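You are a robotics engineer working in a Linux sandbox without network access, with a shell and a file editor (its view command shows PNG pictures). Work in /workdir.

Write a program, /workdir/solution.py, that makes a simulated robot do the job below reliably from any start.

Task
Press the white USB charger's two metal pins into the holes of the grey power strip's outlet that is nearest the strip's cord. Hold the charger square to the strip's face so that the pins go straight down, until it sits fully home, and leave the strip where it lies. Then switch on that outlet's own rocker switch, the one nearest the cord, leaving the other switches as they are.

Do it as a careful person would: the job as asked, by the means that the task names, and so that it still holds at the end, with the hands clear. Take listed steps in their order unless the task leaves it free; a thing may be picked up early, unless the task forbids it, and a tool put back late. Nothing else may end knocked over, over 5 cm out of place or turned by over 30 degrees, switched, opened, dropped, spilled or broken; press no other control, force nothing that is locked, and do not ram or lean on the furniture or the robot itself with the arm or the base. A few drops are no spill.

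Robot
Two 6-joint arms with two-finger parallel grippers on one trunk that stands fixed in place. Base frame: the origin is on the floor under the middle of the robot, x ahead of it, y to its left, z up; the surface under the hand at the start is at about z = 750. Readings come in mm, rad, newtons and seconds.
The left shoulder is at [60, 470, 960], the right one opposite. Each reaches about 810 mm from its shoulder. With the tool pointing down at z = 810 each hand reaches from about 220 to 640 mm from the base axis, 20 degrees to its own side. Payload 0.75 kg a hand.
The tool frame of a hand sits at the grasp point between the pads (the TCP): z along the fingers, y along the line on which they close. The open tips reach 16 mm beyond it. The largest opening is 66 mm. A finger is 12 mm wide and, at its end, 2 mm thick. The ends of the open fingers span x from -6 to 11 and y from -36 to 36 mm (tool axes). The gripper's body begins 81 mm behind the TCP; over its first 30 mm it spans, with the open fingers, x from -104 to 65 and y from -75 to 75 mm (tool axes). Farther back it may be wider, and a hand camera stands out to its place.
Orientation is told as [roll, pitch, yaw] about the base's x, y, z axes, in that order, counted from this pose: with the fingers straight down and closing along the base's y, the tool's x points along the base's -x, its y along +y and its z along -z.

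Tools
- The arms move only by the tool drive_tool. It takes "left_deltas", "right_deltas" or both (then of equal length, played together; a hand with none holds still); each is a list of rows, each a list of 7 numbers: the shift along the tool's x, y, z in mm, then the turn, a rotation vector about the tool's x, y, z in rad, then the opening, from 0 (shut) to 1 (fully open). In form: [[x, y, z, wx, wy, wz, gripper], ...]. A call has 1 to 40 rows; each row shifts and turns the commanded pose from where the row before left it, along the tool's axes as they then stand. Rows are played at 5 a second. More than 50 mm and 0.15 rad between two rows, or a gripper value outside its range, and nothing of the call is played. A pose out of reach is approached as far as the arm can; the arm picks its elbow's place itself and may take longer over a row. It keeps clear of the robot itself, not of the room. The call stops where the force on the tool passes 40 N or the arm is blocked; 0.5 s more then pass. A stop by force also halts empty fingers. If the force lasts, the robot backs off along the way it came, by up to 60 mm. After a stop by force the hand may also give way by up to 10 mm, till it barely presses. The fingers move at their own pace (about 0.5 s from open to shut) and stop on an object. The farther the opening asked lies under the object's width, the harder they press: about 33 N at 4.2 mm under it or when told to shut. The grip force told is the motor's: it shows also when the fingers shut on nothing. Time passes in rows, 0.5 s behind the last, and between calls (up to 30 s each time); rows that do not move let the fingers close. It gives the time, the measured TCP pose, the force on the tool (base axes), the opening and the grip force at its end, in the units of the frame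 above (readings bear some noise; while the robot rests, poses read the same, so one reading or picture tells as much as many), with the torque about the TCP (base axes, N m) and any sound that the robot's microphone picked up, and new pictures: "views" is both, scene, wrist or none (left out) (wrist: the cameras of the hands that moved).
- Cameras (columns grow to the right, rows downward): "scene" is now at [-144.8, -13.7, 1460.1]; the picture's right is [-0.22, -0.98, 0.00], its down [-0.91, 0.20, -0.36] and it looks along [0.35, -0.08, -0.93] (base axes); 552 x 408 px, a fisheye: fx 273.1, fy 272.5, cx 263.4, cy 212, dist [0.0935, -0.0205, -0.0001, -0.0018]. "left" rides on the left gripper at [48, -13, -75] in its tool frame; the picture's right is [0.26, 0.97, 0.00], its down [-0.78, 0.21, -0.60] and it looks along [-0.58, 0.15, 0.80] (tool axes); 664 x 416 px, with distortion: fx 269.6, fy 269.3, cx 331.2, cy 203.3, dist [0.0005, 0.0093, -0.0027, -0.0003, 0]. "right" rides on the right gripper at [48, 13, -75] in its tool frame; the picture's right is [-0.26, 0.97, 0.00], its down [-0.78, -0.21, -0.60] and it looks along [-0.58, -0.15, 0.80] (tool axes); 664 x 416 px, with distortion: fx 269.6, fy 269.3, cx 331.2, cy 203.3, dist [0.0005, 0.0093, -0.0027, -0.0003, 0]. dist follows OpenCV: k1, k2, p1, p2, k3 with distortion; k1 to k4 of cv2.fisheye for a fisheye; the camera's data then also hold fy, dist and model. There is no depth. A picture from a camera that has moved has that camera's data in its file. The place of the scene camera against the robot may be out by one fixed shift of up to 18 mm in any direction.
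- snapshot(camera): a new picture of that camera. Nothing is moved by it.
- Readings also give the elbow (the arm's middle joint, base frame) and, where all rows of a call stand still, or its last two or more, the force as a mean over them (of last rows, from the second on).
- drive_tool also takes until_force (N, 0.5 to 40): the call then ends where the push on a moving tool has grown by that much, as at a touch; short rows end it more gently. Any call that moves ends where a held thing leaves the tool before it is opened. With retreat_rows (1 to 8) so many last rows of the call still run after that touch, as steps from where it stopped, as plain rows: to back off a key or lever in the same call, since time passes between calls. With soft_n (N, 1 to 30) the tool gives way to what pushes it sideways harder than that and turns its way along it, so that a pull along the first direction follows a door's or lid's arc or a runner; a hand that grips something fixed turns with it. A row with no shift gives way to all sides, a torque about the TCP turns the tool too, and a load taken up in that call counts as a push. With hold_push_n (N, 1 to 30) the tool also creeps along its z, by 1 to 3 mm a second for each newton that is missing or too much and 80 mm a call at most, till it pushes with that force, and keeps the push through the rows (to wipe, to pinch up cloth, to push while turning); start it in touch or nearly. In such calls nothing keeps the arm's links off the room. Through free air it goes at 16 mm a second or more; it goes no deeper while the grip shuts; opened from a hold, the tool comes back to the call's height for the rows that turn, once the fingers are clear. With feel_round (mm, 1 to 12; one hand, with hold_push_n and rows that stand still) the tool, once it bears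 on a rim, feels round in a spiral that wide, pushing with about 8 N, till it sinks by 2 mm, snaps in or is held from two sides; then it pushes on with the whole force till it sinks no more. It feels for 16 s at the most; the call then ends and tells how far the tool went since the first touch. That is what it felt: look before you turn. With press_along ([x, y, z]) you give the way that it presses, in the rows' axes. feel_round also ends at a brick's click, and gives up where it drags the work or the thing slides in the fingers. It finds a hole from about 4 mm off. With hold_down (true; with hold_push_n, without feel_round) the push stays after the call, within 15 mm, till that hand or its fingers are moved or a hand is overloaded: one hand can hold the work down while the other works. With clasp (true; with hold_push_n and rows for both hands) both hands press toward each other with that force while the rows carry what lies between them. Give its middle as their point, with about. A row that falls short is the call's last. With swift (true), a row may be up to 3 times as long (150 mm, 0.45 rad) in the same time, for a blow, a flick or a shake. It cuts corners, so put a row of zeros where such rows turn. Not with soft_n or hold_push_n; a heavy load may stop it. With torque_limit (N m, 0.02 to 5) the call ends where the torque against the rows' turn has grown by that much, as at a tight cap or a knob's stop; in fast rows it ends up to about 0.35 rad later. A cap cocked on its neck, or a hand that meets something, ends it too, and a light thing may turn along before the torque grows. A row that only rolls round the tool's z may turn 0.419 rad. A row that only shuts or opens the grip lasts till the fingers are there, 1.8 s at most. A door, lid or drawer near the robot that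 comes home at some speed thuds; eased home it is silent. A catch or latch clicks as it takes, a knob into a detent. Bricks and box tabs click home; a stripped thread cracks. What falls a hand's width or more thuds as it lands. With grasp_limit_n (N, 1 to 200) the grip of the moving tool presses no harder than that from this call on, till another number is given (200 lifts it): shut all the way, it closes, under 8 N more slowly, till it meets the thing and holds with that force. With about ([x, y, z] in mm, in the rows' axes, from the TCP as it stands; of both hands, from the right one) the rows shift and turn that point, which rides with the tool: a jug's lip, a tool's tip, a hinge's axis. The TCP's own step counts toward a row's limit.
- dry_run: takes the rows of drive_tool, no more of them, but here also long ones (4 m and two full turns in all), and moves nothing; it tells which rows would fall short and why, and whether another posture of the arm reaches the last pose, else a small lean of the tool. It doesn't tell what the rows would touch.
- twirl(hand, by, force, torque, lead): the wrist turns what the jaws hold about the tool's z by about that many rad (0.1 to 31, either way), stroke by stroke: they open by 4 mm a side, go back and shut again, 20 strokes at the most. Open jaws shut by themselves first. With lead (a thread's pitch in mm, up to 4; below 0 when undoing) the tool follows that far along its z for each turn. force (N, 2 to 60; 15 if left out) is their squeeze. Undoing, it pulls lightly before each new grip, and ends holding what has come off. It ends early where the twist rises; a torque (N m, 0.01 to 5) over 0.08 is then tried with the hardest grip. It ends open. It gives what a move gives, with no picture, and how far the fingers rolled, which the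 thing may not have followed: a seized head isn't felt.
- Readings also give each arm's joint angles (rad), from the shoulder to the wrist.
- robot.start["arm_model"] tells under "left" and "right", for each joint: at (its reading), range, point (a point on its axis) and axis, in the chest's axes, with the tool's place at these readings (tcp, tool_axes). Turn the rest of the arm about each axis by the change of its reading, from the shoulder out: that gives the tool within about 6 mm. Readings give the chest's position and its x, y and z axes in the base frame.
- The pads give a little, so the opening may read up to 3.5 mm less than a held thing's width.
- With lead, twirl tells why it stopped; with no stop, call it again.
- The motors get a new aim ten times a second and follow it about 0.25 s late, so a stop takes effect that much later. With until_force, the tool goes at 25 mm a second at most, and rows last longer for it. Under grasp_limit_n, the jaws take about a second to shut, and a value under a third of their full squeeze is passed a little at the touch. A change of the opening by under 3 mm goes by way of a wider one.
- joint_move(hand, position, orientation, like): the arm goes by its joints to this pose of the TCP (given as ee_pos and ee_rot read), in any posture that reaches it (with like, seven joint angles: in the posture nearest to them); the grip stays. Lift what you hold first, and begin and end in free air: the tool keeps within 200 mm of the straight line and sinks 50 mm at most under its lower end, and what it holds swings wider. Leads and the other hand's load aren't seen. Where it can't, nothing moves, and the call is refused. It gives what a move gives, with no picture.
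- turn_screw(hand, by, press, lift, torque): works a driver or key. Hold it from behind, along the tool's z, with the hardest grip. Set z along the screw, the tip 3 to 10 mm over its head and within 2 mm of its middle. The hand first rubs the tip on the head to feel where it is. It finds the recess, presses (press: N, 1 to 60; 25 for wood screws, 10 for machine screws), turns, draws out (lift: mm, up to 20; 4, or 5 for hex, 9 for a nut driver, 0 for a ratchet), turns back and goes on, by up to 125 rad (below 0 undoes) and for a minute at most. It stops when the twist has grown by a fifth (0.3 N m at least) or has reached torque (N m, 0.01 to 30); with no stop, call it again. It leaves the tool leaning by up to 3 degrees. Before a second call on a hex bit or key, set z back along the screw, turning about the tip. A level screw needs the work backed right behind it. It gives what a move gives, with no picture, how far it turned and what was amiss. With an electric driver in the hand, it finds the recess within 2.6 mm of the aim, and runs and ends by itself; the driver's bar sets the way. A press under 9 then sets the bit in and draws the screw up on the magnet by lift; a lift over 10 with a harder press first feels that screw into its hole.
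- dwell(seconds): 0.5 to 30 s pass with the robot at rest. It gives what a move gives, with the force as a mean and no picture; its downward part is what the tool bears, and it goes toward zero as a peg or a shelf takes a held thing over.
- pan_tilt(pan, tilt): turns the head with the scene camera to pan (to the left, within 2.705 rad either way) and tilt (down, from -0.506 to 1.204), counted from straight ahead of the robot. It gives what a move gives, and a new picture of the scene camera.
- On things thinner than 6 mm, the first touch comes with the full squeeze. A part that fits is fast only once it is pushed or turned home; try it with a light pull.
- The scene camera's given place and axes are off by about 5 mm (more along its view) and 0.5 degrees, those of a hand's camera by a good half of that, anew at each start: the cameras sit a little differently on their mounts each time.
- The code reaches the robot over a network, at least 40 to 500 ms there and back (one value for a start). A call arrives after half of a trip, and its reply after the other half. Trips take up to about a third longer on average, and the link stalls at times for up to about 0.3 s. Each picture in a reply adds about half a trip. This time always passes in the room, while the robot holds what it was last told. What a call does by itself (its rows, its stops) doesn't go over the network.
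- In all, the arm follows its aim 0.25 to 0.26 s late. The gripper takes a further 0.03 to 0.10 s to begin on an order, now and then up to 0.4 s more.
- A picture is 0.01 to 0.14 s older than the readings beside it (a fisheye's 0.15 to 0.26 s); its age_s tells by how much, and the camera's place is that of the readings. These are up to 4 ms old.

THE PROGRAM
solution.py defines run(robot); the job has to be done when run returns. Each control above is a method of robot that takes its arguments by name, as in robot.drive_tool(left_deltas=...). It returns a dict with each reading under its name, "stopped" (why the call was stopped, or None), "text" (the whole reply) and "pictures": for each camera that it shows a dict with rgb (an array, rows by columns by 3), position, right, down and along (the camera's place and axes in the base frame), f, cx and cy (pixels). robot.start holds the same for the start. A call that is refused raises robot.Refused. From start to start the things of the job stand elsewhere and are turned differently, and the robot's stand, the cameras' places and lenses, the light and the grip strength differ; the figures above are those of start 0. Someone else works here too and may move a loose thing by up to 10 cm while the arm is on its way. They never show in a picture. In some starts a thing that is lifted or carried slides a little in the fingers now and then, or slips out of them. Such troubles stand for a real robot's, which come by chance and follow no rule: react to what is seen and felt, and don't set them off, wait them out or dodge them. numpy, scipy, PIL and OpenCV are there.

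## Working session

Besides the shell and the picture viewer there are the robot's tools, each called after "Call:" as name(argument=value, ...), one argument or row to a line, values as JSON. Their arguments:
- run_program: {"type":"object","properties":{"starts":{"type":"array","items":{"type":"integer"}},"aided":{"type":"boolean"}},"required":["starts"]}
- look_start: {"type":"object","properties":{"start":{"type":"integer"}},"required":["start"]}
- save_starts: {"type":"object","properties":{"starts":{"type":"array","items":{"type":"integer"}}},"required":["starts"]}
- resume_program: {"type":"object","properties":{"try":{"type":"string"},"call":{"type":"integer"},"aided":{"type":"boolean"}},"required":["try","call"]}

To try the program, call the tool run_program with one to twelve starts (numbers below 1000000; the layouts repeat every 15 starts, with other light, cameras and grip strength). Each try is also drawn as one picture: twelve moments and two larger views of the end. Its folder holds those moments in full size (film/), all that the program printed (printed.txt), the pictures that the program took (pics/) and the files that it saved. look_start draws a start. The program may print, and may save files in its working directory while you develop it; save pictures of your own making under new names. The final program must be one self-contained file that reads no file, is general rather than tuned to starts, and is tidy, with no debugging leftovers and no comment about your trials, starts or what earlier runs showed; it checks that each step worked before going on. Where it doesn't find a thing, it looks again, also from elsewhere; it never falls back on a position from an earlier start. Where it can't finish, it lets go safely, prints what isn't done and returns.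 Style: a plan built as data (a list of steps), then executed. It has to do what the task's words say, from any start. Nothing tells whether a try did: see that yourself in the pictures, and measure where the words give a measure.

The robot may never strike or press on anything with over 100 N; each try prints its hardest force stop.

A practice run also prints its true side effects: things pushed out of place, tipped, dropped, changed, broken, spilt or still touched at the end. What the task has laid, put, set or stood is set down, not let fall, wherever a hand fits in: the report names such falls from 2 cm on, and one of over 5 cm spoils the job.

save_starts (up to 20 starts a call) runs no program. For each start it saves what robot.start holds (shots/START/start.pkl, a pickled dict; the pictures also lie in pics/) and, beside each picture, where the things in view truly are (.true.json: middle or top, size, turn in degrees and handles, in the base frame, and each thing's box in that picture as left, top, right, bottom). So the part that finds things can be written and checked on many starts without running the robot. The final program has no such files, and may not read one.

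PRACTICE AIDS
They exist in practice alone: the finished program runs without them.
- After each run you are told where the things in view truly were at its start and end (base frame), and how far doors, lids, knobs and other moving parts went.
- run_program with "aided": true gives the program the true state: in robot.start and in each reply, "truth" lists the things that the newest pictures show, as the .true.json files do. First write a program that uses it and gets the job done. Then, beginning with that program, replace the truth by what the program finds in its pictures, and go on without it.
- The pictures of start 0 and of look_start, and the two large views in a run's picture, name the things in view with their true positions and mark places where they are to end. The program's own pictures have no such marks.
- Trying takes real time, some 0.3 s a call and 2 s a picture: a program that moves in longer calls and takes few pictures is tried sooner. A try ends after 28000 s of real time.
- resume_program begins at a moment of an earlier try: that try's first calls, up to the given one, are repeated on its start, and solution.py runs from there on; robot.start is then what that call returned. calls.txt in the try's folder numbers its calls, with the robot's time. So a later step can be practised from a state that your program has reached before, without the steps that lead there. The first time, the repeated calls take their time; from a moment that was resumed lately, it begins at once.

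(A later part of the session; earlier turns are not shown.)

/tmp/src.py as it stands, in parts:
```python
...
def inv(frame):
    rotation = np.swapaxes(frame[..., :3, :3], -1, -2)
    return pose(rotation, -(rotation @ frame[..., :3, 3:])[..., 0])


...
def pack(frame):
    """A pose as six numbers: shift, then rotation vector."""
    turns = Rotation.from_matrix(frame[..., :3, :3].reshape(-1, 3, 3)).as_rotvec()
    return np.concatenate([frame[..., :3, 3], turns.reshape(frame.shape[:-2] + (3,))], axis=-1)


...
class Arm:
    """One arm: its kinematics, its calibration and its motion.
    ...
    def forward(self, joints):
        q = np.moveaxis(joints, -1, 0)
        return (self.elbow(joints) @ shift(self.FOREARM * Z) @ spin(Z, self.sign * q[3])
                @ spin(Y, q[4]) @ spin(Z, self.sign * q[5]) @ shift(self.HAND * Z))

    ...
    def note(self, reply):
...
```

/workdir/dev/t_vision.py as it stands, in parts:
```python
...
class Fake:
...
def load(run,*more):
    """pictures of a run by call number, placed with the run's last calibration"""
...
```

View /workdir/pics/a.png

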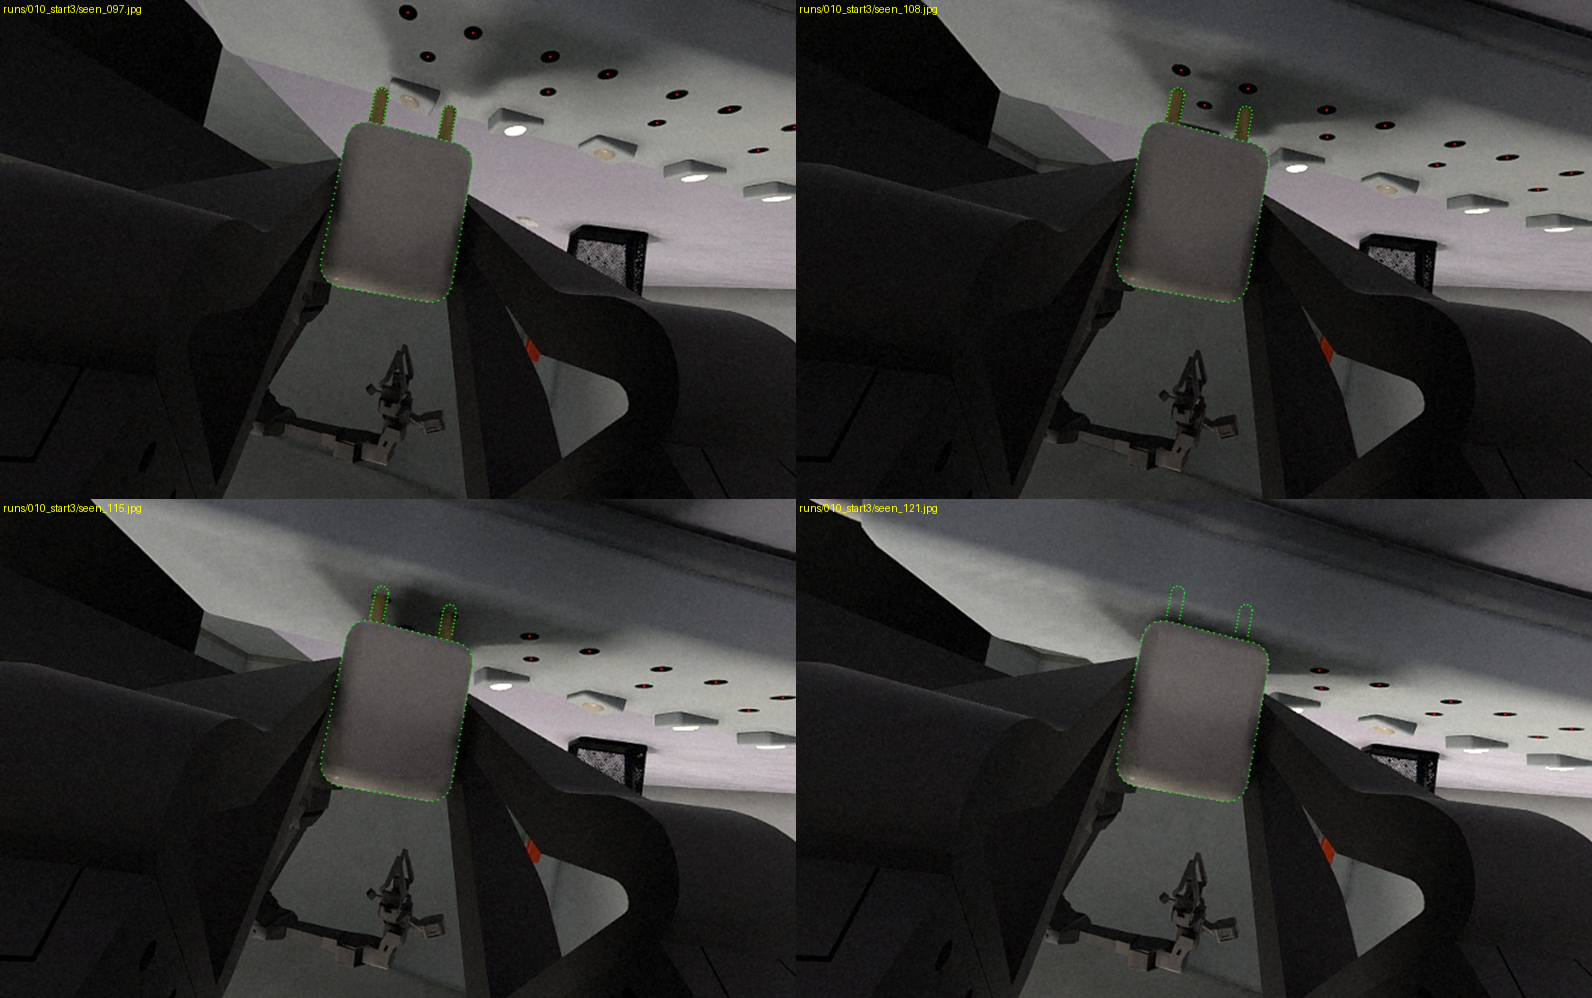

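```bash
cd /workdir; cat > dev/t5.py <<'E'
exec(open('/workdir/dev/t_vision.py').read())
import re
L=pickle.load(open('runs/009_start3/log.pkl','rb'))
arms={n:Arm(Fake(L[0][3]),n) for n in ('left','right')}
rep={n:r for n,_,_,r in L}
rows=[]
for line in open('runs/009_start3/debug.txt'):
    m=re.match(r'\[(\d+)\]\s+(glide|follow) (\w+).*lag \[([^\]]*)\]',line)
    if m:
        n,h,lag=int(m[1]),m[3],np.array(m[4].split(),float)
        a=arms[h];a.note(rep[n]);q=a.joints
        six=pack(a.forward(q+1e-4*np.eye(6))@inv(a.forward(q)))[:,3:]/1e-4
        lin=(a.forward(q+1e-4*np.eye(6))[:,:3,3]-a.forward(q)[:3,3])/1e-4
        tau=lin@rep[n][h+'_force']+six@np.array(rep[n][h+'_torque'])*1e3
        est=-tau/a.STIFFNESS*1e3
        rows.append((h,lag,est,tau))
        print(n,h,lag,est)
for h in arms:
    lag=np.array([r[1] for r in rows if r[0]==h]);tau=np.array([r[3] for r in rows if r[0]==h])
    for j in range(6):
        k,b=np.polyfit(-tau[:,j]/1e3,lag[:,j],1);print(h,j,'K',round(1e3/k),'bias',round(b,1),'res',np.std(lag[:,j]-b+k*tau[:,j]/1e3).round(1))
print(rep[100]['text'])
E
python3 dev/t5.py | tail -62
```

```text
63 right [  1.76 -44.69   4.7    3.63  -2.57   1.34] [-7.78  7.19 48.16  3.18 72.31  0.1 ]
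64 right [ 1.73 -0.77 -4.62  0.71 -5.86  5.47] [  2.09  -5.77 -28.48  -4.75 -46.73  -0.25]
66 right [  1.52 -45.14  -8.45  13.06   5.43   0.02] [ -0.38 -31.7  -16.29  -4.38   5.01  -0.06]
67 right [ -2.41 -19.52   3.75   1.67   9.16  -1.44] [ 0.41  1.09 29.77 -0.82 43.93 -0.67]
72 right [  6.67  -6.72   6.91   6.76 -10.74   2.33] [ -0.28 -20.2  -49.38   6.37 -78.39   0.63]
74 right [ -2.57 -17.44   3.85  -1.89   4.21   4.04] [-2.27  0.9  27.94 -7.5  35.14  0.54]
79 left [  4.56   3.33 -13.36   0.64  -5.29  -2.81] [ 13.08  -1.69 -31.95  -6.41 -46.38  -1.85]
80 left [  2.8  -41.52 -10.44   6.22  -1.88  -0.34] [ -1.4  -31.67  -9.55  -4.34   3.84  -0.37]
81 left [ -0.19 -42.41  -0.62   6.54  -0.29   0.67] [-12.51 -20.82  18.77   1.8   37.68   0.8 ]
82 left [  0.22 -15.02  -1.75  -0.47  -7.13   6.44] [-4.32  1.67  4.43  0.78  2.73  0.36]
84 left [ -2.79   0.83   5.54  10.06 -15.17  -1.9 ] [-3.97 27.76 15.26  2.38  4.3  -0.97]
85 left [  0.1  -41.82  -7.91  11.3   -1.04  -5.15] [ -6.17 -31.86  -8.55  -3.64   6.98   0.72]
86 left [  0.25 -19.94 -13.73  12.72   3.58  -7.35] [  6.98 -11.2  -11.4   -2.3   -9.43  -0.64]
88 left [  2.91   2.76  -8.    -2.92 -11.6    6.64] [  9.94   2.85 -26.74  -4.35 -40.36  -0.22]
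89 left [ 0.98  2.73  0.11 -5.59 -0.64  6.37] [-3.01 22.49  8.54  0.94  2.54 -0.93]
90 left [  3.45 -19.13 -13.35   8.56   3.6    1.14] [  0.36 -14.54  -6.86  -0.66   1.06   1.38]
91 left [ -0.14 -20.14  -6.55  -2.51  -6.23  11.35] [  4.4  -19.43 -28.2   -5.96 -22.36   0.59]
92 left [  1.37 -18.29  -3.74   0.96   2.13   0.38] [-6.64  3.07 22.83  2.25 24.32 -1.9 ]
94 left [  0.38 -46.54   3.61   0.56  -9.72   5.06] [ -7.15 -24.76  11.37   1.02  31.92   0.73]
96 left [ -2.3    8.71   9.31  14.26  -0.36 -12.55] [  1.01  20.01  17.77 -13.34   1.87   1.23]
98 left [ 0.11  7.74 -2.05 11.84 -4.48 -9.87] [-10.3    5.65 -14.27   9.06 -27.54   0.48]
99 left [  2.86 -26.45   5.89   7.85  -0.35  -7.56] [ 17.54 -11.37  22.89  -9.72  45.85   0.24]
100 left [ -0.38 -26.43  -5.5    4.36   2.08  -6.53] [  3.97 -25.28  -6.88   7.38  18.04  -0.8 ]
101 left [ 0.09  7.43 -3.47 11.16  2.51 -8.81] [-10.45   3.92 -19.51  15.49 -22.89   1.85]
103 left [-2.74 11.75  3.27  8.76  7.44 -7.23] [ 0.4  15.02 12.64 -9.88  0.75  0.55]
104 left [ 0.46 10.05 -5.51  7.15  3.81 -5.14] [-13.65   4.24 -24.4   16.95 -27.9   -0.24]
105 left [ -0.16 -26.86  -1.32  11.24  -5.01  -7.59] [  2.93 -21.71  -6.6    9.54  14.17   0.34]
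107 left [  3.49 -27.96 -10.21  -0.83  -1.77   5.4 ] [  2.44 -32.27 -17.47  15.72  13.23  -0.54]
108 left [  3.75 -27.35  -9.57   3.06   4.06   4.95] [  1.15 -28.71 -15.49  14.41  18.76  -0.06]
left 0 K 2479 bias 0.5 res 2.3
left 1 K 159 bias -7.7 res 11.3
left 2 K 561 bias -2.5 res 5.7
left 3 K -26204 bias 5.7 res 6.4
left 4 K 3493 bias -1.6 res 5.2
left 5 K -63 bias -1.7 res 6.5
right 0 K 780 bias 1.6 res 3.0
right 1 K 682 bias -19.8 res 19.8
right 2 K 964 bias 3.0 res 5.6
right 3 K 167 bias 6.1 res 3.7
right 4 K 7961 bias -4.1 res 7.2
right 5 K 126 bias -0.1 res 3.8
time: 246.3
left_ee_pos: [387.5, 179.4, 836.1]
left_ee_rot: [0.042, -0.911, -1.921]
left_force: [2.6, -0.7, -8.7]
left_torque: [-0.14, 0.12, -0.01]
left_finger_gap: 30.8
left_grasp_force: 33.1
left_joint angles: [0.358, 0.539, 0.0, 1.899, 1.141, 1.051, -2.335]
left_elbow: [251.9, 398.0, 1187.3]
right_ee_pos: [299.6, -443.7, 1033.1]
right_ee_rot: [0.052, 0.01, 0.003]
right_force: [-1.0, -0.4, -0.1]
right_torque: [0.0, 0.0, 0.03]
right_finger_gap: 65.9
right_grasp_force: 0.2
right_joint angles: [0.066, -0.382, 0.0, 2.046, 0.054, 1.484, 0.058]
right_elbow: [3.9, -474.1, 1261.1]
left joints allow a turn about the tool's z of: [0.698, -5.411]
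chest position: [-0.0, 0.1, 959.9]
chest axes: [[1.0, 0.0, 0.0], [0.0, 1.0, 0.0], [0.0, 0.0, 1.0]]
head pan, tilt: [0.0, 1.002]
```

```bash
cd /workdir; python3 - <<'E'
import json
T=json.load(open('shots/3/pics/000_scene.true.json'))
for t in T['things']: print(t)
E
cp -r src /tmp/src_before; cat dev/t3.py
```

```text
{'name': 'USB charger', 'centre': [510.0, -94.0, 769.0], 'size': [38.0, 32.0, 53.0], 'yaw': -143.0, 'tilt': 90, 'foot_top_z': [750.0, 788.0], 'box': [385, 133, 401, 151]}
{'name': 'power strip', 'centre': [445.0, 134.0, 766.0], 'size': [64.0, 312.0, 33.0], 'yaw': 70.0, 'tilt': 0, 'foot_top_z': [750.0, 783.0], 'box': [282, 95, 363, 161]}
{'name': 'fifth outlet switch', 'centre': [364.0, 145.0, 784.0], 'moves': 'turns', 'axis': [0.35, 0.94, 0.0], 'pivot': [364.0, 145.0, 783.0], 'now': -11.0, 'shut_open': [-11.0, 11.0]}
{'name': 'sealer arm', 'centre': [622.0, -703.0, 920.0], 'handles': [[621.0, -729.0, 1000.0]], 'moves': 'turns', 'axis': [1.0, -0.03, 0.0], 'pivot': [623.0, -675.0, 819.0], 'now': -0.0, 'shut_open': [0.0, 70.0], 'box': [530, 154, 592, 195]}
{'name': 'pillow biscuit', 'centre': [444.0, -506.0, 755.0], 'size': [16.0, 13.0, 10.0], 'yaw': -102.0, 'tilt': 0, 'foot_top_z': [750.0, 760.0]}
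{'name': 'chocolate tart', 'centre': [460.0, -482.0, 766.0], 'size': [37.0, 36.0, 12.0], 'yaw': -33.0, 'tilt': 0, 'foot_top_z': [760.0, 772.0], 'box': [482, 200, 491, 211]}
{'name': 'pillow biscuit', 'centre': [449.0, -486.0, 755.0], 'size': [16.0, 13.0, 10.0], 'yaw': -68.0, 'tilt': 0, 'foot_top_z': [750.0, 760.0]}
{'name': 'pillow biscuit', 'centre': [434.0, -467.0, 755.0], 'size': [16.0, 13.0, 10.0], 'yaw': -3.0, 'tilt': 0, 'foot_top_z': [750.0, 760.0]}
{'name': 'pillow biscuit', 'centre': [434.0, -456.0, 765.0], 'size': [16.0, 13.0, 10.0], 'yaw': 32.0, 'tilt': 0, 'foot_top_z': [760.0, 770.0]}
{'name': 'sealer outlet switch', 'centre': [405.0, 130.0, 784.0], 'moves': 'turns', 'axis': [0.35, 0.94, 0.0], 'pivot': [405.0, 130.0, 783.0], 'now': 11.0, 'shut_open': [-11.0, 11.0]}
{'name': 'pillow biscuit', 'centre': [454.0, -460.0, 755.0], 'size': [16.0, 13.0, 10.0], 'yaw': 20.0, 'tilt': 0, 'foot_top_z': [750.0, 760.0]}
{'name': 'pillow biscuit', 'centre': [432.0, -450.0, 755.0], 'size': [16.0, 13.0, 10.0], 'yaw': 27.0, 'tilt': 0, 'foot_top_z': [750.0, 760.0]}
{'name': 'pillow biscuit', 'centre': [440.0, -434.0, 767.0], 'size': [16.0, 13.0, 10.0], 'yaw': 23.0, 'tilt': 0, 'foot_top_z': [762.0, 772.0]}
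{'name': 'third outlet switch', 'centre': [445.0, 115.0, 784.0], 'moves': 'turns', 'axis': [0.35, 0.94, 0.0], 'pivot': [445.0, 115.0, 783.0], 'now': -11.0, 'shut_open': [-11.0, 11.0]}
{'name': 'pillow biscuit', 'centre': [427.0, -435.0, 755.0], 'size': [16.0, 13.0, 10.0], 'yaw': 16.0, 'tilt': 0, 'foot_top_z': [750.0, 760.0]}
{'name': 'pillow biscuit', 'centre': [409.0, -429.0, 755.0], 'size': [16.0, 13.0, 10.0], 'yaw': -69.0, 'tilt': 0, 'foot_top_z': [750.0, 760.0]}
exec(open('/workdir/dev/t_vision.py').read())
for s in range(15):
    r=pickle.load(open(f'/workdir/shots/{s}/start.pkl','rb'));T=truth(s);S=true_strip(T)
    arms=[Arm(Fake(r),n) for n in ('left','right')]
    room=Room();room.strip=S
    c=T['USB charger']
    print(s,'seat',[np.array([seat_efforts(a,room,h.tool) for h in PLUG_HOLDS[::2]]).T.round(1).tolist() for a in arms])
    for flip in (0,90,180):
        C=resting(Y,np.array([*c['centre'][:2],769.]),(c['yaw']+flip)*DEG)
        t=time.time()
        try:
            m=plan_move(arms,room,C)
            tl=C@m.hold.tool
            print('   ',c['centre'],m.arm.name,'tilt',round(np.degrees(np.arccos(-tl[2,2]))),'gap',m.hold.gap,'db',round(m.hold.drawback,1),None if m.place is None else (carry(m.place,BODY_MIDDLE),m.place[2,:3],round(np.degrees(apart(C,m.place)[1]))),round(time.time()-t,1))
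        except Trouble as e: print('   ',e,round(time.time()-t,1))
```

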